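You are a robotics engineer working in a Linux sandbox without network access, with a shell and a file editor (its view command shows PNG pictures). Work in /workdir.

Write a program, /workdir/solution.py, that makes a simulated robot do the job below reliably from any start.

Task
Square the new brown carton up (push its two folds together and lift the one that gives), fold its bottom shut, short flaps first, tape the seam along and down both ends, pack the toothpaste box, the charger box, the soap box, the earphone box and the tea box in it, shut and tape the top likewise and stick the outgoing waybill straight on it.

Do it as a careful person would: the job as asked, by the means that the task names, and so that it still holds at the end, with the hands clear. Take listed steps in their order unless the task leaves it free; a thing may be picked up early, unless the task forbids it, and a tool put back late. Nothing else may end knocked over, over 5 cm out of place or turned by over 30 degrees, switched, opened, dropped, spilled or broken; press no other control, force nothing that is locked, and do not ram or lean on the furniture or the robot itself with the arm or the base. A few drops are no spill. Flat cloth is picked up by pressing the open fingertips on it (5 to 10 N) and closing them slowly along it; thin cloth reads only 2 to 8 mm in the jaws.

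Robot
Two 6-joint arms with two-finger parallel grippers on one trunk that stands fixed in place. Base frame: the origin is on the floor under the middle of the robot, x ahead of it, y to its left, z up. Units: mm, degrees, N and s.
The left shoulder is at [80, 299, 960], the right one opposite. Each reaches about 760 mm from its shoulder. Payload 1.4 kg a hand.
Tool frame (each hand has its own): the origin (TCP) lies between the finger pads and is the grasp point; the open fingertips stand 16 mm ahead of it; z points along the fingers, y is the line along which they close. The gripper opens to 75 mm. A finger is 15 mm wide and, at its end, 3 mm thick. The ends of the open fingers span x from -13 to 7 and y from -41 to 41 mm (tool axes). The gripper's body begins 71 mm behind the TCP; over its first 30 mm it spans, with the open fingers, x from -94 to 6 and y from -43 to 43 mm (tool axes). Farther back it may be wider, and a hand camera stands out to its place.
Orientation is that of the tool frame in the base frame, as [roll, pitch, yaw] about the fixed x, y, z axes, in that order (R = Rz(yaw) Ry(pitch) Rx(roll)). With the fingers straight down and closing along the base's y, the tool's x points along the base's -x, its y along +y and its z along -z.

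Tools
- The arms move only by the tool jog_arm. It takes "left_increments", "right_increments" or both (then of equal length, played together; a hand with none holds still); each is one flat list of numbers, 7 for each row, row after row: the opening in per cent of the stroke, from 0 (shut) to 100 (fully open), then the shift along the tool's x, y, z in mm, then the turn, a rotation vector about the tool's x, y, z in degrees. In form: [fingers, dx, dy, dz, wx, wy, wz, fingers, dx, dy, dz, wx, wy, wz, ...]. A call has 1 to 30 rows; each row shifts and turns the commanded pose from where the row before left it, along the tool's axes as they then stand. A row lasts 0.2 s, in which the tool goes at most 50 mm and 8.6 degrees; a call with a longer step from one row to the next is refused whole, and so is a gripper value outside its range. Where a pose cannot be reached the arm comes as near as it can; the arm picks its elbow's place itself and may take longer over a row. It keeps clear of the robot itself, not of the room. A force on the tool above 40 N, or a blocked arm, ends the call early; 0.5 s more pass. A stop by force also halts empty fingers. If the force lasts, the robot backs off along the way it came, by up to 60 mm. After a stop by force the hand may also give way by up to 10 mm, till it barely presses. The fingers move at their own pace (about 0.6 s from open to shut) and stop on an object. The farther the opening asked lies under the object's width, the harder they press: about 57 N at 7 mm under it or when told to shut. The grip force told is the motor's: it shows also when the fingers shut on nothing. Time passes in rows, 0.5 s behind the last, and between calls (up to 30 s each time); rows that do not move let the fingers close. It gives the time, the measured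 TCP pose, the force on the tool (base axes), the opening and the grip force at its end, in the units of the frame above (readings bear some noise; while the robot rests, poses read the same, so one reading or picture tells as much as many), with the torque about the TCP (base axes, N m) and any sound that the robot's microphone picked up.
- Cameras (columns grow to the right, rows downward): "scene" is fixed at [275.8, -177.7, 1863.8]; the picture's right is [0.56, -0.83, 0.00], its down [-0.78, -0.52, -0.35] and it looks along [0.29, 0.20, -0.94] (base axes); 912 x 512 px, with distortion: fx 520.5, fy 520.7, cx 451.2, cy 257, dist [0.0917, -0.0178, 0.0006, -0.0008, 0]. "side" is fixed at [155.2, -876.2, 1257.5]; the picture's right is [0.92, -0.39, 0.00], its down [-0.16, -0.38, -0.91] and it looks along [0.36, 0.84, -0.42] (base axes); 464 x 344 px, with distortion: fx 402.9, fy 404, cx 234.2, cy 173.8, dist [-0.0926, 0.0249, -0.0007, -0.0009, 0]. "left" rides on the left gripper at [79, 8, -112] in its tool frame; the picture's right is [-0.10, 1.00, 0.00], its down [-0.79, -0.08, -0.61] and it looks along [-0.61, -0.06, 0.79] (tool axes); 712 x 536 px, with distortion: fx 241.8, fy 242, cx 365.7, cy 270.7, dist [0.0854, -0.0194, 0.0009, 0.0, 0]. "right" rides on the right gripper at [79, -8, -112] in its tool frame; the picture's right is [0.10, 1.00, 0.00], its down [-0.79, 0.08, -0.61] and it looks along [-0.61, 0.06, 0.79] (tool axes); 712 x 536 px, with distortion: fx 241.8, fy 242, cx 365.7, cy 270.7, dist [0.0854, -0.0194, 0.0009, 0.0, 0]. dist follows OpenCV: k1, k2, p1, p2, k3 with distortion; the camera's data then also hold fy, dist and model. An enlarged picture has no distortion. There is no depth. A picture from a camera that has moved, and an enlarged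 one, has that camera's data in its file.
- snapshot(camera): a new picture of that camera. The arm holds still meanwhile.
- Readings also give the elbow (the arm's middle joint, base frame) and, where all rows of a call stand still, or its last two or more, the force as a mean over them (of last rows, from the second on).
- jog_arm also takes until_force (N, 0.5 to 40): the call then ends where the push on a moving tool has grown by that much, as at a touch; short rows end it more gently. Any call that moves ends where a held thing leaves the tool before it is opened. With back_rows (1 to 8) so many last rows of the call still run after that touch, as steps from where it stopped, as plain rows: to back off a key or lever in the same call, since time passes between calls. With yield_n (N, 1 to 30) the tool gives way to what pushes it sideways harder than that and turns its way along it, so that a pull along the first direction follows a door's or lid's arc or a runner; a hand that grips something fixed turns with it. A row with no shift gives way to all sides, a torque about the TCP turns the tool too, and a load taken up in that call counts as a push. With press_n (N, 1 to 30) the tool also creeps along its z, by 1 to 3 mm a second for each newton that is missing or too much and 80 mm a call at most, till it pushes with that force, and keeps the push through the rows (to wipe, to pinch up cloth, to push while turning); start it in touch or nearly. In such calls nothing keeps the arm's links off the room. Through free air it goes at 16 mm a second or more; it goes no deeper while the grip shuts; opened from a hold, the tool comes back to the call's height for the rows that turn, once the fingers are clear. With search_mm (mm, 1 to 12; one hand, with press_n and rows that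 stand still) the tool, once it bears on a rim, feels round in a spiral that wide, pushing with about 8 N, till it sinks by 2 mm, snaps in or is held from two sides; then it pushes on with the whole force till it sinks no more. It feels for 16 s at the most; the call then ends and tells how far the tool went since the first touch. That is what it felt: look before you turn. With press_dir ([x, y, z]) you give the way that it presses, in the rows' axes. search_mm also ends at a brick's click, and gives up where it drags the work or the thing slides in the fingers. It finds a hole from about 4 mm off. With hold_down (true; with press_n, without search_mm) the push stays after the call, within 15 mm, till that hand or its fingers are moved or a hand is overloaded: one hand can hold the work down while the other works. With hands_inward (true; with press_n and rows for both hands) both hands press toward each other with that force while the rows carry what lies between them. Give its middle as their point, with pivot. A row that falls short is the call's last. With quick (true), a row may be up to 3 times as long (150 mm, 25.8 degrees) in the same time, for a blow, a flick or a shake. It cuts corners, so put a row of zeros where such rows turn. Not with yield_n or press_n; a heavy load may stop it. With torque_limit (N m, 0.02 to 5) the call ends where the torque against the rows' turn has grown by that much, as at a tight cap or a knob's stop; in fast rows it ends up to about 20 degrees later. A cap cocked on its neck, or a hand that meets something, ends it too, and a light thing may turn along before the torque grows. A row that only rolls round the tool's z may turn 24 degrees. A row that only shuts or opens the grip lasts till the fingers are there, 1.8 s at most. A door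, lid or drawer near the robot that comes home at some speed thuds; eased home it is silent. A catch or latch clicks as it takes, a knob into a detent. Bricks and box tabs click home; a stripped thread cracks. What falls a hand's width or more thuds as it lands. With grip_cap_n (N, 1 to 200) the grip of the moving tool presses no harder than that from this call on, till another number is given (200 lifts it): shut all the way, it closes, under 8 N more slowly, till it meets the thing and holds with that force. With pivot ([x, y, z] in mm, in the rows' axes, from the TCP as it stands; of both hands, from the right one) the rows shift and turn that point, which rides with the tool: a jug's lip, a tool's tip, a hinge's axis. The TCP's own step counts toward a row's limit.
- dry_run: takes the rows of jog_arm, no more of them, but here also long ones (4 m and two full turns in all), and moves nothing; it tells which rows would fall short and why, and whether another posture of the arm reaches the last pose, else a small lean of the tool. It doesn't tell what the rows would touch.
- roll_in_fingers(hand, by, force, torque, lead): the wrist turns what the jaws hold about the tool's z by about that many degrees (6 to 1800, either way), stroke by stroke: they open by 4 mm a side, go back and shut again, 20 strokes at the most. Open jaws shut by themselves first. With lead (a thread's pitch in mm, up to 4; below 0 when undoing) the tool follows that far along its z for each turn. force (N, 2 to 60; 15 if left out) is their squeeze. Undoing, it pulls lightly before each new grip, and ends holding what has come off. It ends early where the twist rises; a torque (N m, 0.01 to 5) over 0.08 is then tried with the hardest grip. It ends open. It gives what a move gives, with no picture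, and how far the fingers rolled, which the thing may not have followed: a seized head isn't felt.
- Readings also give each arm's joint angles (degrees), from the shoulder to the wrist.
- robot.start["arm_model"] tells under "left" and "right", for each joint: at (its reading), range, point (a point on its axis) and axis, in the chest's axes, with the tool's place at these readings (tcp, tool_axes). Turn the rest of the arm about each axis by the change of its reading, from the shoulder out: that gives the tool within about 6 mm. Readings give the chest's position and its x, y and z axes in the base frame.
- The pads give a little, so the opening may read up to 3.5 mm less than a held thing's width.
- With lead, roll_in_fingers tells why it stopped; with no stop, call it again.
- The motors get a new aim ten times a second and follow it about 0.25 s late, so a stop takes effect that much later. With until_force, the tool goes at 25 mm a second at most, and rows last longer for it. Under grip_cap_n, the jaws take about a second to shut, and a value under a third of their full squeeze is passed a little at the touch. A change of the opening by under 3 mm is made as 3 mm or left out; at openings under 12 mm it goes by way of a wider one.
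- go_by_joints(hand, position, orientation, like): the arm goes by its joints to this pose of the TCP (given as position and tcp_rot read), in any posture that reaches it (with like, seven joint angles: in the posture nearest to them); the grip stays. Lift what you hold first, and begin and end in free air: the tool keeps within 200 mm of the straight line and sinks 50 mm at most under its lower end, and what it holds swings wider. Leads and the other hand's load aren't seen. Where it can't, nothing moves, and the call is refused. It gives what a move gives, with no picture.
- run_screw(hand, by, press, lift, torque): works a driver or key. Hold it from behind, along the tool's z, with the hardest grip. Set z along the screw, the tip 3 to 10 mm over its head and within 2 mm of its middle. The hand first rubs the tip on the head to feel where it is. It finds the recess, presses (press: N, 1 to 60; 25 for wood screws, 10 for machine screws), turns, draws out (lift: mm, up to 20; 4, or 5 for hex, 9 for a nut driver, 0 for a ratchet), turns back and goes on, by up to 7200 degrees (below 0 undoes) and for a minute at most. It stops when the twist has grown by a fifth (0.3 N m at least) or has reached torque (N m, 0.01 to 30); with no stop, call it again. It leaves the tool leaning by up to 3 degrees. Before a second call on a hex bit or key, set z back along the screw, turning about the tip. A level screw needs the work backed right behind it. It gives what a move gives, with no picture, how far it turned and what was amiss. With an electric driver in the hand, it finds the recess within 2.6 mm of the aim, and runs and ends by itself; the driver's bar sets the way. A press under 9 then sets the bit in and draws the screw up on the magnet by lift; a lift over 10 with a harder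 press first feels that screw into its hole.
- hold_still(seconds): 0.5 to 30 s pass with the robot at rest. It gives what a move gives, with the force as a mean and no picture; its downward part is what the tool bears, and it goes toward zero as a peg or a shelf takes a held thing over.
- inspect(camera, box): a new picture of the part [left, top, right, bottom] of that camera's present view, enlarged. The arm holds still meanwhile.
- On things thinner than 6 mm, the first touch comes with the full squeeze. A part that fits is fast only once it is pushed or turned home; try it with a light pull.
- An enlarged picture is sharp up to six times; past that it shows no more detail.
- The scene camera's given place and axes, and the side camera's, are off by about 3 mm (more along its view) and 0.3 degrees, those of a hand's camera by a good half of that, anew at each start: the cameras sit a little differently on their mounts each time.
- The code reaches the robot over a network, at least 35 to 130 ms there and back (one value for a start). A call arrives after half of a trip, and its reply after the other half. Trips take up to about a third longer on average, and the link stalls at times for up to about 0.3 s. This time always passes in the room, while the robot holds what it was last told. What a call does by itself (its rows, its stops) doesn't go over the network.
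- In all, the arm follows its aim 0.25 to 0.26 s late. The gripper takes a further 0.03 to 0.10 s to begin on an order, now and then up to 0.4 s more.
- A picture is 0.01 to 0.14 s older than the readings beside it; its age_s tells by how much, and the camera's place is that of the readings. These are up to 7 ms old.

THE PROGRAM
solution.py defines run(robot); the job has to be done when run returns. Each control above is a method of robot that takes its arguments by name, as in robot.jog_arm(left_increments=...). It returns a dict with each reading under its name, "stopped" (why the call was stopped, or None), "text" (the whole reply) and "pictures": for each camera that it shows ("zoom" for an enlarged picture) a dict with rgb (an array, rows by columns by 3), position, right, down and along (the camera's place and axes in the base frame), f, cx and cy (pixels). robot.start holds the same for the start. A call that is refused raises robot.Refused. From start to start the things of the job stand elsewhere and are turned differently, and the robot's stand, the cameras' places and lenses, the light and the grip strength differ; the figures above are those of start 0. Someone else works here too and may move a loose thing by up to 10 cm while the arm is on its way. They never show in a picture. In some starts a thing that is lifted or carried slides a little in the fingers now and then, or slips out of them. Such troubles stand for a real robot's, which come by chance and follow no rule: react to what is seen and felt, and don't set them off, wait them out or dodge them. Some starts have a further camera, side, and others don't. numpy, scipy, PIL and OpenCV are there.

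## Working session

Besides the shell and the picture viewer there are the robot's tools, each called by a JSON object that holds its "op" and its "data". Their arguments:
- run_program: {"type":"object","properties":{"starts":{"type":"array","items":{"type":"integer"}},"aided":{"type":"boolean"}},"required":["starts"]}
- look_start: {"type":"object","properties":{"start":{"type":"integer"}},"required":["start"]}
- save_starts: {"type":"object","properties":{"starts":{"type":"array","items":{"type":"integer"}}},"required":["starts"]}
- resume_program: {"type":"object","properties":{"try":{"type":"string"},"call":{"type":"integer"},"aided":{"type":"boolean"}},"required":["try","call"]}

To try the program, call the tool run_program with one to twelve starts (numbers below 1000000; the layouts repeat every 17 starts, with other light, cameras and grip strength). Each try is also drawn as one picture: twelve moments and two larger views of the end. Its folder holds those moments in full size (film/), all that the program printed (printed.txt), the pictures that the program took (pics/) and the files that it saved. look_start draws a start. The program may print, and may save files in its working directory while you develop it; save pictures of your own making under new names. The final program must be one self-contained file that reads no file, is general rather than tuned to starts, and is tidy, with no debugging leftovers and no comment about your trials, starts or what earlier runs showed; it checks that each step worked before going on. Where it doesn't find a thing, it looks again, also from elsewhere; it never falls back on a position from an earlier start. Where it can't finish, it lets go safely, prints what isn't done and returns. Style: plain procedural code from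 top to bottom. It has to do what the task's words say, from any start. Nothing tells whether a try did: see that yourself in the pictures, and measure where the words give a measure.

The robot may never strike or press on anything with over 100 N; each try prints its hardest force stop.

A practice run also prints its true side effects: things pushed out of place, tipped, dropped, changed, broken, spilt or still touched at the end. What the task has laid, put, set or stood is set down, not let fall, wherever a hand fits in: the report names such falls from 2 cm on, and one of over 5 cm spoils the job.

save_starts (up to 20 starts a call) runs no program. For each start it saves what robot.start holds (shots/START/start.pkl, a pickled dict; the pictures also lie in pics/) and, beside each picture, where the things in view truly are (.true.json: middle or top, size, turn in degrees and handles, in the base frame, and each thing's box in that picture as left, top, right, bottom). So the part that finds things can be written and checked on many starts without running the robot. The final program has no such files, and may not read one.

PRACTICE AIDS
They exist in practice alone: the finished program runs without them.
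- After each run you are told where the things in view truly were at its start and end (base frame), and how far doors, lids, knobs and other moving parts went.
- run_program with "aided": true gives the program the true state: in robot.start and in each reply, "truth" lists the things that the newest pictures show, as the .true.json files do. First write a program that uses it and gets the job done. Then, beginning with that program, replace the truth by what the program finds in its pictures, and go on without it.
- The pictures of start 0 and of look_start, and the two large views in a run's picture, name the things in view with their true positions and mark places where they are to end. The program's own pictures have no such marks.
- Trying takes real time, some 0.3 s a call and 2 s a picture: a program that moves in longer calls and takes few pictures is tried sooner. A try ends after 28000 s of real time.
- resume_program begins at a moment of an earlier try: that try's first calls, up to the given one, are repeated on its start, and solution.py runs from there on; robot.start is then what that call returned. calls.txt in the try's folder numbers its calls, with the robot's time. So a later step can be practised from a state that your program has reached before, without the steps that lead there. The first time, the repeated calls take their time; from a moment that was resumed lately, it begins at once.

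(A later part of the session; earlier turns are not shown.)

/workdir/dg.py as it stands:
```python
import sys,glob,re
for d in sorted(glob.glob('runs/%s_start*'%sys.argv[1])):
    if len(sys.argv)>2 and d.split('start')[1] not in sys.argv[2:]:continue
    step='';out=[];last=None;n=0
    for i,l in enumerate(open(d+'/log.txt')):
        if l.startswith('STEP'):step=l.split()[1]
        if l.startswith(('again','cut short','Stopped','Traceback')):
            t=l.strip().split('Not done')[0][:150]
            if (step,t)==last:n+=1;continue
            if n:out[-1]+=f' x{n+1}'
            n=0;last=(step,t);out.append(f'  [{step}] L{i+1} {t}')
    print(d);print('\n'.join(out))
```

{"op": "run_program", "data": {"starts": [90,91,92,93,94,96,97,112], "aided": true}}

```text
start 90: the program ran to its end; ended at 1897 s after 1509 calls; force stops 0; side effects: none; picture: runs/139_start90/film.png
truly, at the start (base frame, mm): new brown carton middle [350.0, 60.0, 752.0], turned -90.0 degrees; toothpaste box middle [250.0, 403.0, 767.0], turned -106.0 degrees; new brown carton inside top [305.0, 60.0, 828.0], turned -90.0 degrees; charger box middle [538.0, 76.0, 767.0], turned -22.0 degrees; soap box middle [374.0, 387.0, 765.0], turned 83.0 degrees; earphone box middle [506.0, 279.0, 764.0], turned 173.0 degrees; tea box middle [236.0, 237.0, 770.0], turned -86.0 degrees; outgoing waybill middle [340.0, -455.0, 825.0], turned -90.0 degrees; new brown carton back bottom flap middle [261.0, -90.0, 761.0], turned to 0.0 degrees (shut 90.0, open 0.0); new brown carton front bottom flap middle [261.0, 60.0, 752.0], turned to 0.0 degrees (shut 90.0, open 0.0); new brown carton left bottom flap middle [265.0, 95.0, 758.0], turned to 0.0 degrees (shut 90.0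, open 0.0); new brown carton back wall middle [350.0, -90.0, 761.0], turned to 178.0 degrees (shut 90.0, open 0.0); new brown carton right bottom flap middle [265.0, -125.0, 754.0], turned to -0.0 degrees (shut 90.0, open 0.0); new brown carton left wall middle [350.0, 95.0, 758.0], turned to 2.0 degrees (shut 90.0, open 0.0); new brown carton right wall middle [350.0, -125.0, 754.0], turned to 2.0 degrees (shut 90.0, open 0.0); new brown carton back top flap middle [439.0, -90.0, 761.0], turned to 0.0 degrees (shut 90.0, open 0.0)
truly, at the end (base frame, mm): new brown carton middle [470.0, -23.0, 802.0], turned -134.0 degrees; earphone box middle [348.0, 15.0, 801.0], turned 47.0 degrees; tea box middle [416.0, -6.0, 811.0], turned -135.0 degrees; outgoing waybill middle [441.0, 2.0, 855.0], turned -44.0 degrees; door lever middle [39.0, 522.0, 1021.0], turned to -0.0 degrees (shut 0.0, open 40.0); blue tape gun middle [384.0, -307.0, 779.0], turned 9.0 degrees; label feeder middle [376.0, -455.0, 787.0], turned -90.0 degrees; new brown carton back wall middle [358.0, 82.0, 802.0], turned to 91.2 degrees (shut 90.0, open 0.0); new brown carton back top flap middle [385.0, 55.0, 853.0], turned to 89.7 degrees (shut 90.0, open 0.0); new brown carton right wall middle [335.0, -51.0, 802.0], turned to 88.8 degrees (shut 90.0, open 0.0); new brown carton right top flap middle [362.0, -23.0, 849.0], turned to 90.0 degrees (shut 90.0, open 0.0); new brown carton left top flap middle [465.0, 82.0, 849.0], turned to 90.0 degrees (shut 90.0, open 0.0); new brown carton left wall middle [492.0, 110.0, 802.0], turned to 88.8 degrees (shut 90.0, open 0.0); new brown carton right bottom flap middle [362.0, -23.0, 755.0], turned to 89.7 degrees (shut 90.0, open 0.0); new brown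 carton front top flap middle [442.0, 3.0, 853.0], turned to 90.3 degrees (shut 90.0, open 0.0)
truly, parts that move: new brown carton back bottom flap turns from 90 (shut) to 0 (open) degrees: 0 at the start, -9.4 to 90.3 on the way, 90 at the end; new brown carton front bottom flap turns from 90 (shut) to 0 (open) degrees: 0 at the start, -0.1 to 90.3 on the way, 90 at the end; new brown carton left bottom flap turns from 90 (shut) to 0 (open) degrees: 0 at the start, 0 to 148.4 on the way, 89.7 at the end; new brown carton back wall turns from 90 (shut) to 0 (open) degrees: 178 at the start, 45 to 178 on the way, 91.2 at the end; new brown carton right bottom flap turns from 90 (shut) to 0 (open) degrees: -0 at the start, -0 to 142.8 on the way, 89.7 at the end; new brown carton left wall turns from 90 (shut) to 0 (open) degrees: 2 at the start, 2 to 110.1 on the way, 88.8 at the end; new brown carton right wall turns from 90 (shut) to 0 (open) degrees: 2 at the start, 2 to 135 on the way, 88.8 at the end; new brown carton back top flap turns from 90 (shut) to 0 (open) degrees: 0 at the start, -4 to 90.3 on the way, 89.7 at the end
STEP 22 rub the waybill down | cuts 0 retries 0 | Done.

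start 91: the program ran to its end; ended at 1830 s after 1519 calls; force stops 0; side effects: none; picture: runs/139_start91/film.png
truly, at the start (base frame, mm): new brown carton middle [407.0, 63.0, 752.0], turned -73.0 degrees; toothpaste box middle [563.0, 280.0, 767.0], turned -107.0 degrees; new brown carton inside top [364.0, 50.0, 828.0], turned -73.0 degrees; charger box middle [656.0, 434.0, 767.0], turned 131.0 degrees; soap box middle [689.0, 286.0, 765.0], turned 119.0 degrees; earphone box middle [406.0, 430.0, 764.0], turned 159.0 degrees; tea box middle [399.0, 265.0, 770.0], turned -89.0 degrees; outgoing waybill middle [353.0, -494.0, 825.0], turned -83.0 degrees; new brown carton front bottom flap middle [322.0, 37.0, 752.0], turned to 0.0 degrees (shut 90.0, open 0.0); new brown carton back bottom flap middle [365.0, -106.0, 761.0], turned to 0.0 degrees (shut 90.0, open 0.0); new brown carton left bottom flap middle [315.0, 72.0, 758.0], turned to 0.0 degrees (shut 90.0, open 0.0); new brown carton right bottom flap middle [379.0, -139.0, 754.0], turned to -0.0 degrees (shut 90.0, open 0.0); new brown carton left wall middle [397.0, 96.0, 758.0], turned to 2.0 degrees (shut 90.0, open 0.0); new brown carton back wall middle [450.0, -81.0, 761.0], turned to 178.0 degrees (shut 90.0, open 0.0); new brown carton left top flap middle [478.0, 121.0, 758.0], turned to 0.0 degrees (shut 90.0, open 0.0); new brown carton front top flap middle [492.0, 89.0, 752.0], turned to 0.0 degrees (shut 90.0, open 0.0)
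truly, at the end (base frame, mm): new brown carton middle [476.0, -10.0, 802.0], turned -131.0 degrees; earphone box middle [358.0, 16.0, 801.0], turned -131.0 degrees; tea box middle [428.0, 4.0, 811.0], turned 49.0 degrees; outgoing waybill middle [444.0, 16.0, 855.0], turned -41.0 degrees; door lever middle [139.0, 522.0, 1021.0], turned to -0.0 degrees (shut 0.0, open 40.0); new brown carton back wall middle [359.0, 90.0, 802.0], turned to 90.9 degrees (shut 90.0, open 0.0); new brown carton back top flap middle [388.0, 65.0, 853.0], turned to 89.7 degrees (shut 90.0, open 0.0); label feeder middle [388.0, -490.0, 787.0], turned -83.0 degrees; new brown carton right wall middle [344.0, -44.0, 802.0], turned to 89.1 degrees (shut 90.0, open 0.0); new brown carton left top flap middle [467.0, 95.0, 849.0], turned to 90.0 degrees (shut 90.0, open 0.0); new brown carton right top flap middle [369.0, -15.0, 849.0], turned to 90.0 degrees (shut 90.0, open 0.0); blue tape gun middle [474.0, -326.0, 779.0], turned -3.0 degrees; new brown carton left wall middle [491.0, 124.0, 802.0], turned to 89.1 degrees (shut 90.0, open 0.0); new brown carton front top flap middle [448.0, 15.0, 853.0], turned to 90.3 degrees (shut 90.0, open 0.0); new brown carton right bottom flap middle [369.0, -15.0, 755.0], turned to 89.7 degrees (shut 90.0, open 0.0); door middle [-150.0, 522.0, 999.0], turned to 0.0 degrees (shut 0.0, open 100.0)
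truly, parts that move: new brown carton front bottom flap turns from 90 (shut) to 0 (open) degrees: 0 at the start, -0.2 to 90.4 on the way, 90 at the end; new brown carton back bottom flap turns from 90 (shut) to 0 (open) degrees: 0 at the start, -10.8 to 90.4 on the way, 90 at the end; new brown carton left bottom flap turns from 90 (shut) to 0 (open) degrees: 0 at the start, -1.3 to 149.6 on the way, 89.7 at the end; new brown carton right bottom flap turns from 90 (shut) to 0 (open) degrees: -0 at the start, -0.5 to 149.2 on the way, 89.7 at the end; new brown carton left wall turns from 90 (shut) to 0 (open) degrees: 2 at the start, 2 to 106.7 on the way, 89.1 at the end; new brown carton back wall turns from 90 (shut) to 0 (open) degrees: 178 at the start, 45 to 178 on the way, 90.9 at the end; new brown carton left top flap turns from 90 (shut) to 0 (open) degrees: 0 at the start, 0 to 138.7 on the way, 90 at the end; new brown carton front top flap turns from 90 (shut) to 0 (open) degrees: 0 at the start, -10.1 to 90.3 on the way, 90.3 at the end
STEP 22 rub the waybill down | cuts 1 retries 1 | Done.

start 92: the program ran to its end; ended at 1654 s after 1379 calls; force stops 0; side effects: none; picture: runs/139_start92/film.png
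truly, at the start (base frame, mm): new brown carton middle [351.0, 118.0, 752.0], turned -98.0 degrees; toothpaste box middle [257.0, 386.0, 767.0], turned 73.0 degrees; new brown carton inside top [307.0, 124.0, 828.0], turned -98.0 degrees; charger box middle [368.0, 294.0, 767.0], turned 155.0 degrees; soap box middle [396.0, 424.0, 765.0], turned -115.0 degrees; earphone box middle [592.0, 277.0, 764.0], turned -49.0 degrees; tea box middle [546.0, 425.0, 770.0], turned 71.0 degrees; outgoing waybill middle [471.0, -422.0, 825.0], turned -103.0 degrees; new brown carton back bottom flap middle [242.0, -18.0, 761.0], turned to 0.0 degrees (shut 90.0, open 0.0); new brown carton back wall middle [330.0, -31.0, 761.0], turned to 178.0 degrees (shut 90.0, open 0.0); new brown carton right bottom flap middle [241.0, -53.0, 754.0], turned to -0.0 degrees (shut 90.0, open 0.0); new brown carton back top flap middle [418.0, -43.0, 761.0], turned to 0.0 degrees (shut 90.0, open 0.0); new brown carton left bottom flap middle [272.0, 165.0, 758.0], turned to 0.0 degrees (shut 90.0, open 0.0); new brown carton right top flap middle [409.0, -77.0, 754.0], turned to -0.0 degrees (shut 90.0, open 0.0); new brown carton front bottom flap middle [263.0, 130.0, 752.0], turned to 0.0 degrees (shut 90.0, open 0.0); new brown carton left wall middle [356.0, 153.0, 758.0], turned to 2.0 degrees (shut 90.0, open 0.0)
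truly, at the end (base frame, mm): new brown carton middle [479.0, -12.0, 802.0], turned -129.0 degrees; earphone box middle [357.0, 11.0, 801.0], turned -129.0 degrees; outgoing waybill middle [445.0, 9.0, 855.0], turned -38.0 degrees; blue tape gun middle [370.0, -256.0, 779.0], turned 6.0 degrees; door lever middle [39.0, 572.0, 1021.0], turned to -0.0 degrees (shut 0.0, open 40.0); new brown carton back wall middle [356.0, 81.0, 802.0], turned to 91.9 degrees (shut 90.0, open 0.0); new brown carton back top flap middle [386.0, 57.0, 853.0], turned to 89.7 degrees (shut 90.0, open 0.0); new brown carton right wall middle [347.0, -52.0, 802.0], turned to 88.1 degrees (shut 90.0, open 0.0); new brown carton right top flap middle [370.0, -22.0, 849.0], turned to 90.0 degrees (shut 90.0, open 0.0); new brown carton left top flap middle [465.0, 91.0, 849.0], turned to 90.3 degrees (shut 90.0, open 0.0); label feeder middle [507.0, -430.0, 787.0], turned -103.0 degrees; new brown carton left wall middle [488.0, 122.0, 802.0], turned to 88.1 degrees (shut 90.0, open 0.0); new brown carton back bottom flap middle [386.0, 57.0, 752.0], turned to 90.0 degrees (shut 90.0, open 0.0); new brown carton right bottom flap middle [370.0, -22.0, 755.0], turned to 89.7 degrees (shut 90.0, open 0.0); new brown carton front top flap middle [449.0, 12.0, 853.0], turned to 90.3 degrees (shut 90.0, open 0.0)
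truly, parts that move: new brown carton back bottom flap turns from 90 (shut) to 0 (open) degrees: 0 at the start, -11.2 to 90.4 on the way, 90 at the end; new brown carton back wall turns from 90 (shut) to 0 (open) degrees: 178 at the start, 45 to 178 on the way, 91.9 at the end; new brown carton right bottom flap turns from 90 (shut) to 0 (open) degrees: -0 at the start, -0 to 146.8 on the way, 89.7 at the end; new brown carton back top flap turns from 90 (shut) to 0 (open) degrees: 0 at the start, -9.8 to 90.4 on the way, 89.7 at the end; new brown carton left bottom flap turns from 90 (shut) to 0 (open) degrees: 0 at the start, 0 to 151 on the way, 89.7 at the end; new brown carton right top flap turns from 90 (shut) to 0 (open) degrees: -0 at the start, -0.2 to 95.9 on the way, 90 at the end; new brown carton front bottom flap turns from 90 (shut) to 0 (open) degrees: 0 at the start, -0.3 to 90.4 on the way, 90 at the end; new brown carton left wall turns from 90 (shut) to 0 (open) degrees: 2 at the start, 2 to 106.2 on the way, 88.1 at the end
STEP 22 rub the waybill down | cuts 1 retries 1 | Done.

start 93: the program ran to its end; ended at 1728 s after 1419 calls; force stops 0; side effects: none; picture: runs/139_start93/film.png
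truly, at the start (base frame, mm): new brown carton middle [366.0, 127.0, 752.0], turned -100.0 degrees; toothpaste box middle [290.0, 407.0, 767.0], turned 111.0 degrees; new brown carton inside top [322.0, 135.0, 829.0], turned -100.0 degrees; charger box middle [392.0, 398.0, 767.0], turned -82.0 degrees; soap box middle [471.0, 513.0, 765.0], turned 105.0 degrees; earphone box middle [586.0, 467.0, 764.0], turned 48.0 degrees; tea box middle [513.0, 292.0, 770.0], turned 4.0 degrees; outgoing waybill middle [274.0, -366.0, 825.0], turned -85.0 degrees; new brown carton back bottom flap middle [252.0, -4.0, 761.0], turned to 0.0 degrees (shut 90.0, open 0.0); new brown carton back wall middle [339.0, -20.0, 761.0], turned to 178.0 degrees (shut 90.0, open 0.0); new brown carton right bottom flap middle [249.0, -40.0, 754.0], turned to -0.0 degrees (shut 90.0, open 0.0); new brown carton right wall middle [333.0, -55.0, 754.0], turned to 2.0 degrees (shut 90.0, open 0.0); new brown carton front bottom flap middle [278.0, 143.0, 752.0], turned to -0.0 degrees (shut 90.0, open 0.0); new brown carton left bottom flap middle [288.0, 177.0, 758.0], turned to 0.0 degrees (shut 90.0, open 0.0); new brown carton back top flap middle [426.0, -36.0, 761.0], turned to 0.0 degrees (shut 90.0, open 0.0); new brown carton left wall middle [372.0, 162.0, 758.0], turned to 2.0 degrees (shut 90.0, open 0.0)
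truly, at the end (base frame, mm): new brown carton middle [476.0, -12.0, 802.0], turned -135.0 degrees; earphone box middle [355.0, 29.0, 801.0], turned -135.0 degrees; tea box middle [431.0, 12.0, 811.0], turned -136.0 degrees; outgoing waybill middle [449.0, 14.0, 855.0], turned -44.0 degrees; label feeder middle [310.0, -363.0, 787.0], turned -85.0 degrees; new brown carton back wall middle [366.0, 95.0, 802.0], turned to 91.2 degrees (shut 90.0, open 0.0); new brown carton back top flap middle [393.0, 68.0, 853.0], turned to 89.6 degrees (shut 90.0, open 0.0); blue tape gun middle [438.0, -217.0, 779.0], turned -2.0 degrees; new brown carton right wall middle [342.0, -37.0, 802.0], turned to 88.8 degrees (shut 90.0, open 0.0); door lever middle [39.0, 622.0, 1021.0], turned to -0.0 degrees (shut 0.0, open 40.0); new brown carton right top flap middle [369.0, -10.0, 849.0], turned to 90.0 degrees (shut 90.0, open 0.0); new brown carton left top flap middle [474.0, 93.0, 849.0], turned to 90.3 degrees (shut 90.0, open 0.0); new brown carton left wall middle [501.0, 121.0, 802.0], turned to 88.8 degrees (shut 90.0, open 0.0); new brown carton front top flap middle [450.0, 15.0, 853.0], turned to 90.3 degrees (shut 90.0, open 0.0); folded orange t-shirt middle [398.0, -583.0, 781.0], turned -89.0 degrees; new brown carton right bottom flap middle [369.0, -10.0, 755.0], turned to 89.7 degrees (shut 90.0, open 0.0)
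truly, parts that move: new brown carton back bottom flap turns from 90 (shut) to 0 (open) degrees: 0 at the start, -11 to 90.4 on the way, 90 at the end; new brown carton back wall turns from 90 (shut) to 0 (open) degrees: 178 at the start, 45 to 178 on the way, 91.2 at the end; new brown carton right bottom flap turns from 90 (shut) to 0 (open) degrees: -0 at the start, -0.3 to 146.1 on the way, 89.7 at the end; new brown carton right wall turns from 90 (shut) to 0 (open) degrees: 2 at the start, 2 to 135 on the way, 88.8 at the end; new brown carton front bottom flap turns from 90 (shut) to 0 (open) degrees: -0 at the start, -0 to 90.4 on the way, 90 at the end; new brown carton left bottom flap turns from 90 (shut) to 0 (open) degrees: 0 at the start, 0 to 150 on the way, 89.7 at the end; new brown carton back top flap turns from 90 (shut) to 0 (open) degrees: 0 at the start, -1.2 to 90.3 on the way, 89.6 at the end; new brown carton left wall turns from 90 (shut) to 0 (open) degrees: 2 at the start, 2 to 110.1 on the way, 88.8 at the end
STEP 22 rub the waybill down | cuts 0 retries 2 | Done.

start 94: the program ran to its end; ended at 1524 s after 1206 calls; force stops 1, the hardest at 40 N; side effects: none; picture: runs/139_start94/film.png
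truly, at the start (base frame, mm): new brown carton middle [302.0, 110.0, 752.0], turned -77.0 degrees; toothpaste box middle [207.0, 385.0, 767.0], turned 70.0 degrees; new brown carton inside top [259.0, 100.0, 828.0], turned -77.0 degrees; charger box middle [523.0, 171.0, 767.0], turned -101.0 degrees; soap box middle [308.0, 459.0, 765.0], turned -104.0 degrees; earphone box middle [311.0, 332.0, 764.0], turned 179.0 degrees; tea box middle [420.0, 348.0, 770.0], turned 105.0 degrees; outgoing waybill middle [217.0, -445.0, 825.0], turned -86.0 degrees; new brown carton back wall middle [335.0, -36.0, 761.0], turned to 178.0 degrees (shut 90.0, open 0.0); new brown carton back bottom flap middle [249.0, -56.0, 761.0], turned to 0.0 degrees (shut 90.0, open 0.0); new brown carton right bottom flap middle [260.0, -89.0, 754.0], turned to -0.0 degrees (shut 90.0, open 0.0); new brown carton right wall middle [343.0, -71.0, 754.0], turned to 2.0 degrees (shut 90.0, open 0.0); new brown carton front bottom flap middle [216.0, 90.0, 752.0], turned to 0.0 degrees (shut 90.0, open 0.0); new brown carton back top flap middle [422.0, -17.0, 761.0], turned to 0.0 degrees (shut 90.0, open 0.0); new brown carton left bottom flap middle [212.0, 126.0, 758.0], turned to 0.0 degrees (shut 90.0, open 0.0); new brown carton left wall middle [295.0, 144.0, 758.0], turned to 2.0 degrees (shut 90.0, open 0.0)
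truly, at the end (base frame, mm): new brown carton middle [467.0, 21.0, 802.0], turned -37.0 degrees; toothpaste box middle [252.0, 446.0, 767.0], turned 70.0 degrees; new brown carton inside top [421.0, -41.0, 758.0], turned -37.0 degrees; charger box middle [523.0, 302.0, 767.0], turned -90.0 degrees; soap box middle [321.0, 461.0, 765.0], turned -108.0 degrees; earphone box middle [311.0, 332.0, 764.0], turned 179.0 degrees; tea box middle [420.0, 348.0, 770.0], turned 105.0 degrees; outgoing waybill middle [217.0, -445.0, 825.0], turned -86.0 degrees; label feeder middle [253.0, -442.0, 787.0], turned -86.0 degrees; new brown carton back top flap middle [380.0, -105.0, 891.0], turned to 0.9 degrees (shut 90.0, open 0.0); new brown carton back wall middle [380.0, -106.0, 802.0], turned to 92.5 degrees (shut 90.0, open 0.0); new brown carton left top flap middle [335.0, 24.0, 887.0], turned to 0.8 degrees (shut 90.0, open 0.0); door lever middle [-11.0, 572.0, 1021.0], turned to -0.0 degrees (shut 0.0, open 40.0); new brown carton right top flap middle [513.0, -110.0, 887.0], turned to 0.1 degrees (shut 90.0, open 0.0); new brown carton left wall middle [334.0, 24.0, 802.0], turned to 87.5 degrees (shut 90.0, open 0.0); new brown carton back bottom flap middle [403.0, -75.0, 752.0], turned to 90.2 degrees (shut 90.0, open 0.0)
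truly, parts that move: new brown carton back wall turns from 90 (shut) to 0 (open) degrees: 178 at the start, 45 to 178 on the way, 92.5 at the end; new brown carton back bottom flap turns from 90 (shut) to 0 (open) degrees: 0 at the start, -11.8 to 90.4 on the way, 90.2 at the end; new brown carton right bottom flap turns from 90 (shut) to 0 (open) degrees: -0 at the start, -2.1 to 150.4 on the way, 90.2 at the end; new brown carton right wall turns from 90 (shut) to 0 (open) degrees: 2 at the start, 2 to 135 on the way, 87.5 at the end; new brown carton front bottom flap turns from 90 (shut) to 0 (open) degrees: 0 at the start, 0 to 90.4 on the way, 90.2 at the end; new brown carton back top flap turns from 90 (shut) to 0 (open) degrees: 0 at the start, -0.4 to 4.1 on the way, 0.9 at the end; new brown carton left bottom flap turns from 90 (shut) to 0 (open) degrees: 0 at the start, -1.3 to 149.8 on the way, 89.9 at the end; new brown carton left wall turns from 90 (shut) to 0 (open) degrees: 2 at the start, 2 to 109.5 on the way, 87.5 at the end
STEP 11 pack the toothpaste box | cuts 1 retries 36 | Stopped: the toothpaste box cannot be gripped.

start 96: the program ran to its end; ended at 1968 s after 1577 calls; force stops 0; side effects: none; picture: runs/139_start96/film.png
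truly, at the start (base frame, mm): new brown carton middle [408.0, 67.0, 752.0], turned -105.0 degrees; toothpaste box middle [276.0, 359.0, 767.0], turned 95.0 degrees; new brown carton inside top [365.0, 79.0, 828.0], turned -105.0 degrees; charger box middle [364.0, 342.0, 767.0], turned -57.0 degrees; soap box middle [567.0, 417.0, 765.0], turned -71.0 degrees; earphone box middle [491.0, 238.0, 764.0], turned 88.0 degrees; tea box middle [453.0, 465.0, 770.0], turned 150.0 degrees; outgoing waybill middle [359.0, -446.0, 825.0], turned -64.0 degrees; label feeder middle [391.0, -430.0, 787.0], turned -64.0 degrees; blue tape gun middle [473.0, -258.0, 779.0], turned 1.0 degrees; new brown carton left bottom flap middle [336.0, 123.0, 758.0], turned to 0.0 degrees (shut 90.0, open 0.0); folded orange t-shirt middle [448.0, -633.0, 781.0], turned -89.0 degrees; new brown carton right wall middle [360.0, -112.0, 754.0], turned to 2.0 degrees (shut 90.0, open 0.0); new brown carton front bottom flap middle [323.0, 90.0, 752.0], turned to 0.0 degrees (shut 90.0, open 0.0); folded orange t-shirt middle [441.0, -628.0, 760.0], turned -91.0 degrees; new brown carton right top flap middle [442.0, -134.0, 754.0], turned to -0.0 degrees (shut 90.0, open 0.0)
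truly, at the end (base frame, mm): new brown carton middle [481.0, -17.0, 802.0], turned -128.0 degrees; earphone box middle [358.0, 0.0, 801.0], turned -128.0 degrees; tea box middle [432.0, -8.0, 811.0], turned -128.0 degrees; outgoing waybill middle [450.0, 7.0, 855.0], turned -37.0 degrees; door lever middle [89.0, 572.0, 1021.0], turned to -0.0 degrees (shut 0.0, open 40.0); label feeder middle [391.0, -430.0, 787.0], turned -64.0 degrees; new brown carton back wall middle [359.0, 76.0, 802.0], turned to 90.2 degrees (shut 90.0, open 0.0); new brown carton back top flap middle [389.0, 53.0, 853.0], turned to 89.7 degrees (shut 90.0, open 0.0); new brown carton right wall middle [352.0, -59.0, 802.0], turned to 89.8 degrees (shut 90.0, open 0.0); new brown carton right top flap middle [375.0, -29.0, 849.0], turned to 90.0 degrees (shut 90.0, open 0.0); new brown carton left top flap middle [465.0, 88.0, 849.0], turned to 90.0 degrees (shut 90.0, open 0.0); blue tape gun middle [468.0, -258.0, 779.0], turned 0.0 degrees; new brown carton left wall middle [488.0, 118.0, 802.0], turned to 89.8 degrees (shut 90.0, open 0.0); new brown carton back bottom flap middle [389.0, 53.0, 752.0], turned to 90.0 degrees (shut 90.0, open 0.0); new brown carton front top flap middle [451.0, 6.0, 853.0], turned to 90.3 degrees (shut 90.0, open 0.0); new brown carton right bottom flap middle [375.0, -29.0, 755.0], turned to 89.7 degrees (shut 90.0, open 0.0)
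truly, parts that move: new brown carton left bottom flap turns from 90 (shut) to 0 (open) degrees: 0 at the start, 0 to 150.8 on the way, 89.7 at the end; new brown carton right wall turns from 90 (shut) to 0 (open) degrees: 2 at the start, 2 to 135 on the way, 89.8 at the end; new brown carton front bottom flap turns from 90 (shut) to 0 (open) degrees: 0 at the start, 0 to 90.4 on the way, 90 at the end; new brown carton right top flap turns from 90 (shut) to 0 (open) degrees: -0 at the start, -0 to 100.1 on the way, 90 at the end; new brown carton right bottom flap turns from 90 (shut) to 0 (open) degrees: -0 at the start, -0 to 147 on the way, 89.7 at the end; new brown carton back bottom flap turns from 90 (shut) to 0 (open) degrees: 0 at the start, -11 to 90.4 on the way, 90 at the end; new brown carton back wall turns from 90 (shut) to 0 (open) degrees: 178 at the start, 45 to 178 on the way, 90.2 at the end; new brown carton left wall turns from 90 (shut) to 0 (open) degrees: 2 at the start, 2 to 106.4 on the way, 89.8 at the end
STEP 22 rub the waybill down | cuts 0 retries 1 | Done.

start 97: the program ran to its end; ended at 1756 s after 1496 calls; force stops 0; side effects: none; picture: runs/139_start97/film.png
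truly, at the start (base frame, mm): new brown carton middle [400.0, 10.0, 752.0], turned -90.0 degrees; toothpaste box middle [410.0, 199.0, 767.0], turned -15.0 degrees; new brown carton inside top [355.0, 10.0, 828.0], turned -90.0 degrees; charger box middle [437.0, 389.0, 767.0], turned -44.0 degrees; soap box middle [403.0, 290.0, 765.0], turned 5.0 degrees; earphone box middle [576.0, 178.0, 764.0], turned 97.0 degrees; tea box middle [312.0, 344.0, 770.0], turned -112.0 degrees; outgoing waybill middle [390.0, -505.0, 825.0], turned -90.0 degrees; label feeder middle [426.0, -505.0, 787.0], turned -90.0 degrees; blue tape gun middle [434.0, -356.0, 779.0], turned 10.0 degrees; new brown carton left bottom flap middle [315.0, 45.0, 758.0], turned to 0.0 degrees (shut 90.0, open 0.0); new brown carton left wall middle [400.0, 45.0, 758.0], turned to 2.0 degrees (shut 90.0, open 0.0); new brown carton front bottom flap middle [311.0, 10.0, 752.0], turned to 0.0 degrees (shut 90.0, open 0.0); new brown carton right bottom flap middle [315.0, -175.0, 754.0], turned to -0.0 degrees (shut 90.0, open 0.0); new brown carton left top flap middle [485.0, 45.0, 758.0], turned to 0.0 degrees (shut 90.0, open 0.0); door lever middle [89.0, 472.0, 1021.0], turned to -0.0 degrees (shut 0.0, open 40.0)
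truly, at the end (base frame, mm): new brown carton middle [476.0, -16.0, 802.0], turned -134.0 degrees; earphone box middle [355.0, 17.0, 801.0], turned 46.0 degrees; tea box middle [426.0, 0.0, 811.0], turned -134.0 degrees; outgoing waybill middle [445.0, 12.0, 855.0], turned -44.0 degrees; door lever middle [89.0, 472.0, 1021.0], turned to -0.0 degrees (shut 0.0, open 40.0); new brown carton back wall middle [365.0, 91.0, 802.0], turned to 90.5 degrees (shut 90.0, open 0.0); new brown carton back top flap middle [393.0, 64.0, 853.0], turned to 89.6 degrees (shut 90.0, open 0.0); blue tape gun middle [436.0, -357.0, 779.0], turned 10.0 degrees; new brown carton right wall middle [343.0, -43.0, 802.0], turned to 89.5 degrees (shut 90.0, open 0.0); new brown carton right top flap middle [369.0, -15.0, 849.0], turned to 90.0 degrees (shut 90.0, open 0.0); new brown carton left top flap middle [472.0, 90.0, 849.0], turned to 90.8 degrees (shut 90.0, open 0.0); label feeder middle [426.0, -505.0, 787.0], turned -90.0 degrees; new brown carton left wall middle [499.0, 118.0, 802.0], turned to 89.5 degrees (shut 90.0, open 0.0); new brown carton front top flap middle [449.0, 11.0, 853.0], turned to 90.3 degrees (shut 90.0, open 0.0); new brown carton right bottom flap middle [369.0, -15.0, 755.0], turned to 89.7 degrees (shut 90.0, open 0.0); door middle [-200.0, 472.0, 999.0], turned to 0.0 degrees (shut 0.0, open 100.0)
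truly, parts that move: new brown carton left bottom flap turns from 90 (shut) to 0 (open) degrees: 0 at the start, -0.2 to 149.7 on the way, 89.7 at the end; new brown carton left wall turns from 90 (shut) to 0 (open) degrees: 2 at the start, 2 to 108.2 on the way, 89.5 at the end; new brown carton front bottom flap turns from 90 (shut) to 0 (open) degrees: 0 at the start, 0 to 90.4 on the way, 90 at the end; new brown carton right bottom flap turns from 90 (shut) to 0 (open) degrees: -0 at the start, -0 to 145.1 on the way, 89.7 at the end; new brown carton left top flap turns from 90 (shut) to 0 (open) degrees: 0 at the start, 0 to 150.2 on the way, 90.8 at the end; door lever turns from 0 (shut) to 40 (open) degrees: -0 at the start, -0 to -0 on the way, -0 at the end; new brown carton right wall turns from 90 (shut) to 0 (open) degrees: 2 at the start, 2 to 135 on the way, 89.5 at the end; new brown carton back bottom flap turns from 90 (shut) to 0 (open) degrees: 0 at the start, -10 to 90.4 on the way, 90 at the end
STEP 22 rub the waybill down | cuts 0 retries 0 | Done.

start 112: the program ran to its end; ended at 1812 s after 1536 calls; force stops 1, the hardest at 40 N; side effects: none; picture: runs/139_start112/film.png
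truly, at the start (base frame, mm): new brown carton middle [478.0, 118.0, 752.0], turned -89.0 degrees; toothpaste box middle [331.0, 329.0, 767.0], turned -89.0 degrees; new brown carton inside top [433.0, 118.0, 828.0], turned -89.0 degrees; charger box middle [673.0, 205.0, 767.0], turned 64.0 degrees; soap box middle [715.0, 365.0, 765.0], turned 126.0 degrees; earphone box middle [451.0, 366.0, 764.0], turned -98.0 degrees; tea box middle [541.0, 412.0, 770.0], turned -83.0 degrees; outgoing waybill middle [457.0, -440.0, 825.0], turned -91.0 degrees; new brown carton back bottom flap middle [391.0, -33.0, 761.0], turned to 0.0 degrees (shut 90.0, open 0.0); new brown carton right bottom flap middle [395.0, -68.0, 754.0], turned to -0.0 degrees (shut 90.0, open 0.0); new brown carton left bottom flap middle [392.0, 152.0, 758.0], turned to 0.0 degrees (shut 90.0, open 0.0); new brown carton front bottom flap middle [389.0, 117.0, 752.0], turned to 0.0 degrees (shut 90.0, open 0.0); new brown carton back wall middle [480.0, -31.0, 761.0], turned to 178.0 degrees (shut 90.0, open 0.0); new brown carton right wall middle [480.0, -67.0, 754.0], turned to 2.0 degrees (shut 90.0, open 0.0); new brown carton left wall middle [477.0, 154.0, 758.0], turned to 2.0 degrees (shut 90.0, open 0.0); door lever middle [139.0, 572.0, 1021.0], turned to -0.0 degrees (shut 0.0, open 40.0)
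truly, at the end (base frame, mm): new brown carton middle [482.0, -10.0, 802.0], turned -128.0 degrees; earphone box middle [362.0, 13.0, 801.0], turned 53.0 degrees; outgoing waybill middle [450.0, 13.0, 855.0], turned -37.0 degrees; door lever middle [139.0, 572.0, 1021.0], turned to -0.0 degrees (shut 0.0, open 40.0); new brown carton back wall middle [361.0, 85.0, 802.0], turned to 89.9 degrees (shut 90.0, open 0.0); new brown carton back top flap middle [391.0, 61.0, 853.0], turned to 89.7 degrees (shut 90.0, open 0.0); new brown carton right wall middle [353.0, -51.0, 802.0], turned to 90.1 degrees (shut 90.0, open 0.0); new brown carton right top flap middle [377.0, -21.0, 849.0], turned to 90.0 degrees (shut 90.0, open 0.0); blue tape gun middle [469.0, -273.0, 779.0], turned 8.0 degrees; new brown carton left top flap middle [467.0, 96.0, 849.0], turned to 90.2 degrees (shut 90.0, open 0.0); label feeder middle [494.0, -441.0, 787.0], turned -91.0 degrees; new brown carton left wall middle [490.0, 126.0, 802.0], turned to 90.1 degrees (shut 90.0, open 0.0); new brown carton right bottom flap middle [377.0, -21.0, 755.0], turned to 89.7 degrees (shut 90.0, open 0.0); new brown carton front top flap middle [452.0, 14.0, 853.0], turned to 90.3 degrees (shut 90.0, open 0.0); new brown carton left bottom flap middle [467.0, 96.0, 755.0], turned to 89.7 degrees (shut 90.0, open 0.0); door middle [-150.0, 572.0, 999.0], turned to 0.0 degrees (shut 0.0, open 100.0)
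truly, parts that move: new brown carton back bottom flap turns from 90 (shut) to 0 (open) degrees: 0 at the start, -10.6 to 90.4 on the way, 90 at the end; new brown carton right bottom flap turns from 90 (shut) to 0 (open) degrees: -0 at the start, -0.2 to 144.6 on the way, 89.7 at the end; new brown carton left bottom flap turns from 90 (shut) to 0 (open) degrees: 0 at the start, 0 to 149.1 on the way, 89.7 at the end; new brown carton front bottom flap turns from 90 (shut) to 0 (open) degrees: 0 at the start, 0 to 90.4 on the way, 90 at the end; new brown carton back wall turns from 90 (shut) to 0 (open) degrees: 178 at the start, 45 to 178 on the way, 89.9 at the end; new brown carton right wall turns from 90 (shut) to 0 (open) degrees: 2 at the start, 2 to 135 on the way, 90.1 at the end; new brown carton left wall turns from 90 (shut) to 0 (open) degrees: 2 at the start, 2 to 113.6 on the way, 90.1 at the end; door lever turns from 0 (shut) to 40 (open) degrees: -0 at the start, -0 to -0 on the way, -0 at the end
STEP 22 rub the waybill down | cuts 1 retries 1 | Done.
```

```bash
cd /workdir; python dg.py 139 | cut -c1-170 | head -60; sed -n '/^STEP 11/,$p' runs/139_start94/log.txt | cut -c1-170 | head -50
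```

```text
runs/139_start112
  [21] L470 cut short: 10 stopped in row 2 (right hand): the force on the tool passed its limit at 40 N (the readings are from after the stop); the commanded pose
  [21] L471 again: stopped in row 2 (right hand): the force on the tool passed its limit at 40 N (the readings are from after the stop); the commanded pose is now
runs/139_start90

runs/139_start91
  [22] L491 cut short: 13 stopped in row 11 (right hand): the arm was blocked (hand on something outside); the commanded pose is now the measured one
  [22] L492 again: stopped in row 11 (right hand): the arm was blocked (hand on something outside); the commanded pose is now the measured one
runs/139_start92
  [4] L53 again, moved
  [4] L56 cut short: 5 ["right hand out of reach, approached as far as the arm can: row 21 (row 21: the arm would meet the robot's body; short by 4.0 mm and 1.0
runs/139_start93
  [11] L225 again lower 2
  [12] L238 again pick
runs/139_start94
  [3] L30 cut short: 79 stopped in row 2 (left hand): the force on the tool passed its limit at 40 N (the readings are from after the stop); the commanded pose 
  [3] L31 again: stopped in row 2 (left hand): the force on the tool passed its limit at 40 N (the readings are from after the stop); the commanded pose is now 
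  [11] L241 again pick x6
  [11] L262 again: the toothpaste box cannot be gripped
  [11] L270 again pick x6
  [11] L291 again: the toothpaste box cannot be gripped
  [11] L299 again pick x6
  [11] L320 again: the toothpaste box cannot be gripped
  [11] L328 again pick x6
  [11] L349 again: the toothpaste box cannot be gripped
  [11] L357 again pick x6
  [11] L378 again: the toothpaste box cannot be gripped
  [11] L379 Stopped: the toothpaste box cannot be gripped. 
runs/139_start96
  [0] L7 again: the charger box is not to be seen
runs/139_start97

STEP 11 pack the toothpaste box
  near toothpaste box 0.65 [-2. -0.] 0
  near toothpaste box 0.65 [-1.  0.] 0
drag a box 52 16
press on a box 7 50
  near toothpaste box 0.66 [-1. -5.] 0
  near toothpaste box 0.64 [-1. -0.] -1
fetch a box 10 (0, 103)
  near toothpaste box 0.48 [ 1. -0.] 1
  alike 0.93 1459.0
again pick
  near toothpaste box 0.57 [-0.  1.] -1
fetch a box 10 (0, 103)
  near toothpaste box 0.47 [ 0. -1.] 1
again pick
  near toothpaste box 0.58 [-1.  0.] -1
fetch a box 10 (0, 103)
  near toothpaste box 0.48 [ 1. -0.] 1
again pick
  near toothpaste box 0.58 [-1.  1.] -1
fetch a box 10 (0, 103)
  near toothpaste box 0.48 [ 1. -0.] 1
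again pick
  near toothpaste box 0.57 [-1.  0.] -1
fetch a box 10 (0, 103)
  near toothpaste box 0.49 [ 1. -0.] 1
again pick
  near toothpaste box 0.58 [-1.  0.] -1
fetch a box 10 (0, 103)
  near toothpaste box 0.49 [ 1. -0.] 1
again pick
again: the toothpaste box cannot be gripped
  found [413. -47.] 143.0 92.0 [ 0.  0.  0.  0. 90. 90. 90. 90.] 1.0
rest th 92.5 [423 -43 802] az 143 xz -0 Z [  0   0 100] fl [1 0 1 0] [-3 -2 -1] [-4  2  0] give 5 7
  near toothpaste box 0.65 [-0.  1.] 0
  near toothpaste box 0.64 [-0. -0.] 0
fetch a box 10 (0, 117)
  near toothpaste box 0.5 [-0. -1.] 0
  alike 0.92 1302.0
again pick
  near toothpaste box 0.58 [ 0. -0.] -1
fetch a box 9 (0, 104)
  near toothpaste box 0.48 [0. 0.] 1
again pick
  near toothpaste box 0.58 [0. 0.] -1
fetch a box 10 (0, 103)
  near toothpaste box 0.49 [0. 0.] 1
again pick
  near toothpaste box 0.59 [0. 0.] -1
fetch a box 10 (0, 103)
```

```bash
cd /workdir && grep -n "reach_round\|pick<" runs/139_start94/trace.txt | sed -n '30,62p' | cut -c1-160; sed -n '/^STEP 2 /,/^STEP 4/p' runs/139_start94/log.txt | cut -c1-210; grep -n "push_folds\|drag_carton\|slide_flat" runs/139_start94/trace.txt | head -30 | cut -c1-230
```

```text
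378:890.1 follow<reach_round<pick l at [248 441 780] off [ 2  1 19] give 26 F [-4 -2 27] gap 74.4
379:892.0 follow<pick<bring_near l at [247 438 847] off [ 1 -1  1] give 6 F [-2 -1 -2] gap 75.0
381:900.1 travel<pick<bring_near l at [244 442 848] off [-2  1  3] give 4 F [2 0 1] gap 75.0
382:903.6 follow<reach_round<pick l at [244 440 809] off [-2  1  1] give 6 F [-3 -1  3] gap 75.0
383:904.4 settle<reach_round<pick l at [242 437 807] off [-4 -3 -2] give 4 F [-2 -2 -1] gap 75.0
384:905.3 settle<reach_round<pick l at [248 442 808] off [3 3 0] give 5 F [0 0 0] gap 75.0
385:906.1 settle<reach_round<pick l at [246 439 807] off [ 1 -1 -1] give 6 F [-2 -1  0] gap 75.0
386:907.0 settle<reach_round<pick l at [246 439 809] off [0 0 1] give 5 F [-1  0 -3] gap 75.0
387:909.8 follow<reach_round<pick l at [246 440 782] off [0 0 2] give 8 F [-2  0  5] gap 74.7
388:911.0 follow<reach_round<pick l at [245 440 778] off [-1  0 18] give 24 F [-7 -3 27] gap 74.1
389:912.9 follow<pick<bring_near l at [246 438 848] off [ 0 -1  2] give 5 F [-1  0 -4] gap 75.0
391:921.0 travel<pick<bring_near l at [243 441 846] off [-2  1  1] give 3 F [2 1 0] gap 75.0
392:924.4 follow<reach_round<pick l at [243 440 808] off [-2  1 -1] give 5 F [3 0 1] gap 75.0
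393:925.2 settle<reach_round<pick l at [242 437 806] off [-4 -2 -2] give 4 F [-4 -2  0] gap 75.0
394:926.0 settle<reach_round<pick l at [247 440 809] off [2 1 1] give 2 F [0 1 0] gap 75.0
395:926.9 settle<reach_round<pick l at [245 438 808] off [-1 -1  0] give 5 F [-1  0  1] gap 75.0
396:929.7 follow<reach_round<pick l at [249 441 782] off [3 2 2] give 7 F [-1 -1  4] gap 74.7
397:931.0 follow<reach_round<pick l at [249 442 780] off [ 3  3 20] give 24 F [-5 -3 26] gap 74.4
398:932.9 follow<pick<bring_near l at [249 440 848] off [3 0 3] give 5 F [ 0  1 -2] gap 75.0
400:941.0 travel<pick<bring_near l at [244 440 847] off [-1  0  2] give 2 F [2 0 0] gap 75.0
401:944.5 follow<reach_round<pick l at [244 440 808] off [-2  0  0] give 5 F [0 0 3] gap 75.0
402:945.3 settle<reach_round<pick l at [242 438 806] off [-4 -2 -2] give 3 F [-2 -1  0] gap 75.0
403:946.2 settle<reach_round<pick l at [247 440 809] off [1 1 0] give 2 F [-3 -2  0] gap 75.0
404:949.0 follow<reach_round<pick l at [247 441 782] off [1 1 2] give 8 F [-1 -1  6] gap 74.7
405:950.4 follow<reach_round<pick l at [247 441 780] off [ 1  1 19] give 25 F [-7 -3 27] gap 74.4
406:952.2 follow<pick<bring_near l at [248 440 847] off [2 0 2] give 5 F [ 0  0 -2] gap 75.0
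408:960.4 travel<pick<bring_near l at [244 440 847] off [-1  0  2] give 2 F [3 1 0] gap 75.0
409:963.8 follow<reach_round<pick l at [244 440 810] off [-1  1  2] give 7 F [0 0 1] gap 75.0
410:964.6 settle<reach_round<pick l at [242 437 807] off [-4 -3 -1] give 4 F [-4 -3  0] gap 75.0
411:965.5 settle<reach_round<pick l at [246 440 807] off [ 0  0 -1] give 7 F [-2 -2  0] gap 75.0
412:968.3 follow<reach_round<pick l at [245 440 782] off [-1  0  2] give 9 F [-2 -2  6] gap 74.7
413:969.6 follow<reach_round<pick l at [246 439 779] off [ 0  0 19] give 26 F [-5 -2 26] gap 74.4
414:971.4 follow<pick<bring_near l at [245 438 847] off [ 0 -1  1] give 5 F [ 0 -1 -3] gap 75.0
STEP 2 make room for the carton
  near charger box 0.66 [ 2. -2.] -1
fetch a box 14 (0, 87)
  near charger box 0.67 [1. 1.] 1
  alike 0.96 236.0
  alike 0.96 230.0
  gap 51.1 [-1.8  0.2 -1.6]
put a box down 30 1755
saved s3 at 202.5
STEP 3 square the carton up
lay the carton 70 [375  10  90]
press on the carton 26 44
press on the carton 29 43
  outline 160 1.0
dragged th 2.0 [332  32 756] az 103 xz 0 Z [-98 -22   0] fl [0 0 0 0] [-35   8  -3] [-7  5  6] give 25 50
cut short: 79 stopped in row 2 (left hand): the force on the tool passed its limit at 40 N (the readings are from after the stop); the commanded pose is now the measured one
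again: stopped in row 2 (left hand): the force on the tool passed its limit at 40 N (the readings are from after the stop); the commanded pose is now the measured one
  found [333.  23.] 100.4 2.1 [0. 0. 0. 0. 0. 0. 0. 0.] 1.0
rest th 2.0 [343  27 756] az 101 xz 0 Z [-98 -19   0] fl [0 0 0 0] [-3 -3 -2] [-4  2  5] give 8 5
lay the carton 70 [375  10  90]
press on the carton 29 43
press on the carton 29 43
  outline 160 1.0
dragged th 2.0 [355  22 756] az 99 xz 0 Z [-99 -15   0] fl [0 0 0 0] [-15   2  -2] [2 2 6] give 13 42
dragged th 2.0 [382  13 756] az 90 xz 0 Z [-100    0    0] fl [0 0 0 0] [-3  1 -2] [ 1 -1  6] give 14 39
  found [373.   7.] 86.5 2.1 [0. 0. 0. 0. 0. 0. 0. 0.] 1.0
rest th 2.0 [383  11 756] az 87 xz 0 Z [-100    6    0] fl [0 0 0 0] [-3 -3  0] [-1  3  4] give 7 6
reach the left fold 27 (0, 0)
reach the right fold 27 (0, 0)
  outline 160 1.0
  touch {'left': np.float64(-1.6), 'right': np.float64(-0.5)}
left up th 9.9 [383   4 772] az 87 xz 14 Z [-100    5    0] fl [0 0 0 0] [ -2 -16   4] [-1  2 -1] give 73 74
right up 10 th 25.5 [383  11 787] az 88 xz 3 Z [-100    4    0] fl [0 0 0 0] [ -4 -12  -1] [2 3 1] give 51 82
open th 106.8 [385  41 843] az 86 xz 1 Z [-100    8    0] fl [0 0 0 0] [ 1 -8 -2] [-1 15 -3] give 19 20
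  found [370. -28.] 87.1 51.4 [0. 0. 0. 0. 0. 0. 0. 0.] 1.0
rest th 50.0 [381 -23 811] az 87 xz -0 Z [-100    5    0] fl [0 0 0 0] [-5  0 -2] [-4  4  1] give 3 8
reach the left fold 39 0
reach the right fold 41 32
  outline 160 1.0
  touch {'left': np.float64(-1.8)}
square th 109.5 [386  40 827] az 88 xz 2 Z [-100    3    0] fl [0 0 0 0] [ 1  2 -3] [6 9 6] give 16 41
over th 135.0 [399  95 806] az 89 xz -0 Z [-100    2    0] fl [0 0 0 0] [-5 -2 -1] [15 -1 14] give 3 37
  found [380.  24.] 87.9 84.9 [0. 0. 0. 0. 0. 0. 0. 0.] 1.0
rest th 84.5 [390  29 828] az 88 xz 0 Z [-100    3    0] fl [0 0 0 0] [-6 -2 -2] [-3  3  3] give 3 6
saved s4 at 344.8
STEP 4 stand it bottom up
64:205.8 travel<bring<drag_carton l at [312 152 784] off [-2  1 -2] give 4 F [0 1 4] gap 0.0
65:208.8 travel<bring<drag_carton r at [335 -80 787] off [3 0 1] give 9 F [2 0 3] gap 0.0
66:209.7 settle<bring<drag_carton l at [312 152 785] off [-2  1 -1] give 9 F [ 0  2 -4] gap 0.0 | r at [332 -80 786] off [-1  0  0] give 4 F [ 3  1 -2] gap 0.0
67:210.6 settle<bring<drag_carton l at [315 151 788] off [1 0 1] give 10 F [ 0  0 -3] gap 0.0
68:211.4 settle<bring<drag_carton l at [315 149 786] off [ 1 -2  0] give 3 F [-2  1  1] gap 0.0
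69:212.3 settle<bring<drag_carton l at [312 151 786] off [-1  0  0] give 2 F [ 6 -2 -2] gap 0.0
70:214.6 follow<drag_carton<move_carton l at [310 152 761] off [-4  1 -1] give 42 F [-4  1 14] gap 0.0 | r at [329 -79 767] off [-3  1  6] give 60 F [-2 -6 23] gap 0.0
71:216.2 follow<drag_carton<move_carton l at [327 146 758] off [-35   8  -3] give 25 F [-12   8  28] gap 0.0 | r at [345 -89 768] off [-7  5  6] give 50 F [-4 -2 17] gap 0.0
72:217.5 follow<drag_carton<move_carton l at [333 140 761] off [0 0 0] give 0 F [-1  1  2] gap 0.0 | r at [349 -87 772] off [0 0 0] give 0 F [0 0 1] gap 0.0 CUT
82:235.3 travel<bring<drag_carton l at [312 141 780] off [ 0  5 -6] give 7 F [0 2 3] gap 0.0
83:238.4 travel<bring<drag_carton r at [352 -96 782] off [-2 -5 -5] give 6 F [-1 -1  3] gap 0.0
84:239.2 settle<bring<drag_carton l at [310 136 784] off [-2  0 -2] give 13 F [ 0  0 -5] gap 0.0 | r at [352 -91 784] off [-1 -1 -2] give 11 F [ 1  1 -2] gap 0.0
85:240.1 settle<bring<drag_carton l at [313 135 788] off [ 1 -1  1] give 11 F [ 0 -1 -4] gap 0.0 | r at [352 -91 785] off [-2 -1 -2] give 15 F [ 0  0 -5] gap 0.0
86:240.9 settle<bring<drag_carton l at [311 135 788] off [-1 -1  1] give 6 F [ 4 -1 -3] gap 0.0 | r at [355 -90 787] off [2 1 1] give 14 F [-1  0 -2] gap 0.0
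87:241.8 settle<bring<drag_carton l at [309 136 785] off [-3  0 -1] give 5 F [-1  0  2] gap 0.0 | r at [357 -88 789] off [3 2 3] give 9 F [3 2 0] gap 0.0
88:244.1 follow<drag_carton<move_carton l at [310 136 762] off [-2  0  1] give 41 F [ 2  1 10] gap 0.0 | r at [355 -88 767] off [2 3 6] give 52 F [-1  0 17] gap 0.0
89:245.6 follow<drag_carton<move_carton l at [331 133 759] off [-15   2  -2] give 13 F [-12   4  17] gap 0.0 | r at [364 -96 768] off [2 2 6] give 42 F [-6  0 13] gap 0.0
90:247.3 follow<drag_carton<move_carton l at [376 125 759] off [-3  1 -2] give 14 F [-8  1 12] gap 0.0 | r at [ 372 -106  768] off [ 1 -1  6] give 39 F [-8  0 13] gap 0.0
91:250.1 follow<drag_carton<move_carton l at [380 127 804] off [ 1  2 -2] give 9 F [ 0  0 -3] gap 0.0 | r at [ 368 -109  803] off [-2 -4 -4] give 12 F [ 0  0 -2] gap 0.0
94:259.3 travel<bring<push_folds_together l at [388 221 770] off [2 5 0] give 5 F [-4 -1  2] gap 0.0
95:261.8 travel<bring<push_folds_together r at [ 360 -210  773] off [ 0 -6  1] give 10 F [-4 -2  3] gap 0.0
96:262.6 settle<bring<push_folds_together l at [387 216 769] off [ 2  1 -1] give 7 F [-1  0  1] gap 0.0 | r at [ 359 -202  771] off [ 0  2 -1] give 8 F [0 0 2] gap 0.0
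97:263.5 settle<bring<push_folds_together l at [386 215 770] off [0 0 0] give 8 F [ 3  0 -2] gap 0.0 | r at [ 358 -204  771] off [-1  0 -1] give 5 F [1 0 0] gap 0.0
98:264.9 follow<touch_down<push_folds_together l at [386 216 752] off [ 1  0 -3] give 8 F [1 0 2] gap 0.0 | r at [ 357 -204  753] off [-3  0 -3] give 6 F [-3  1  2] gap 0.0
99:265.8 follow<touch_down<push_folds_together l at [386 216 749] off [ 0  0 -3] give 8 F [0 0 1] gap 0.0 | r at [ 355 -204  750] off [-4  0 -4] give 6 F [-1  0  2] gap 0.0
100:266.6 follow<touch_down<push_folds_together l at [386 215 748] off [ 0  0 -1] give 9 F [1 0 1] gap 0.0 | r at [ 356 -204  749] off [-4  0 -2] give 7 F [0 0 5] gap 0.0
101:267.5 follow<touch_down<push_folds_together l at [385 216 746] off [0 0 0] give 9 F [-1  1  3] gap 0.0 | r at [ 356 -205  749] off [-4 -1  1] give 9 F [-2  0  5] gap 0.0
102:268.3 follow<touch_down<push_folds_together l at [386 216 746] off [0 0 3] give 12 F [-1  1  4] gap 0.0 | r at [ 356 -204  749] off [-4  0  4] give 12 F [0 0 7] gap 0.0
103:269.2 follow<touch_down<push_folds_together l at [386 215 746] off [0 0 6] give 14 F [-2  1  5] gap 0.0 | r at [ 356 -204  748] off [-4  0  7] give 14 F [-2  0 10] gap 0.0
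104:270.0 follow<touch_down<push_folds_together l at [385 215 746] off [0 0 8] give 16 F [-3  2  8] gap 0.0
```

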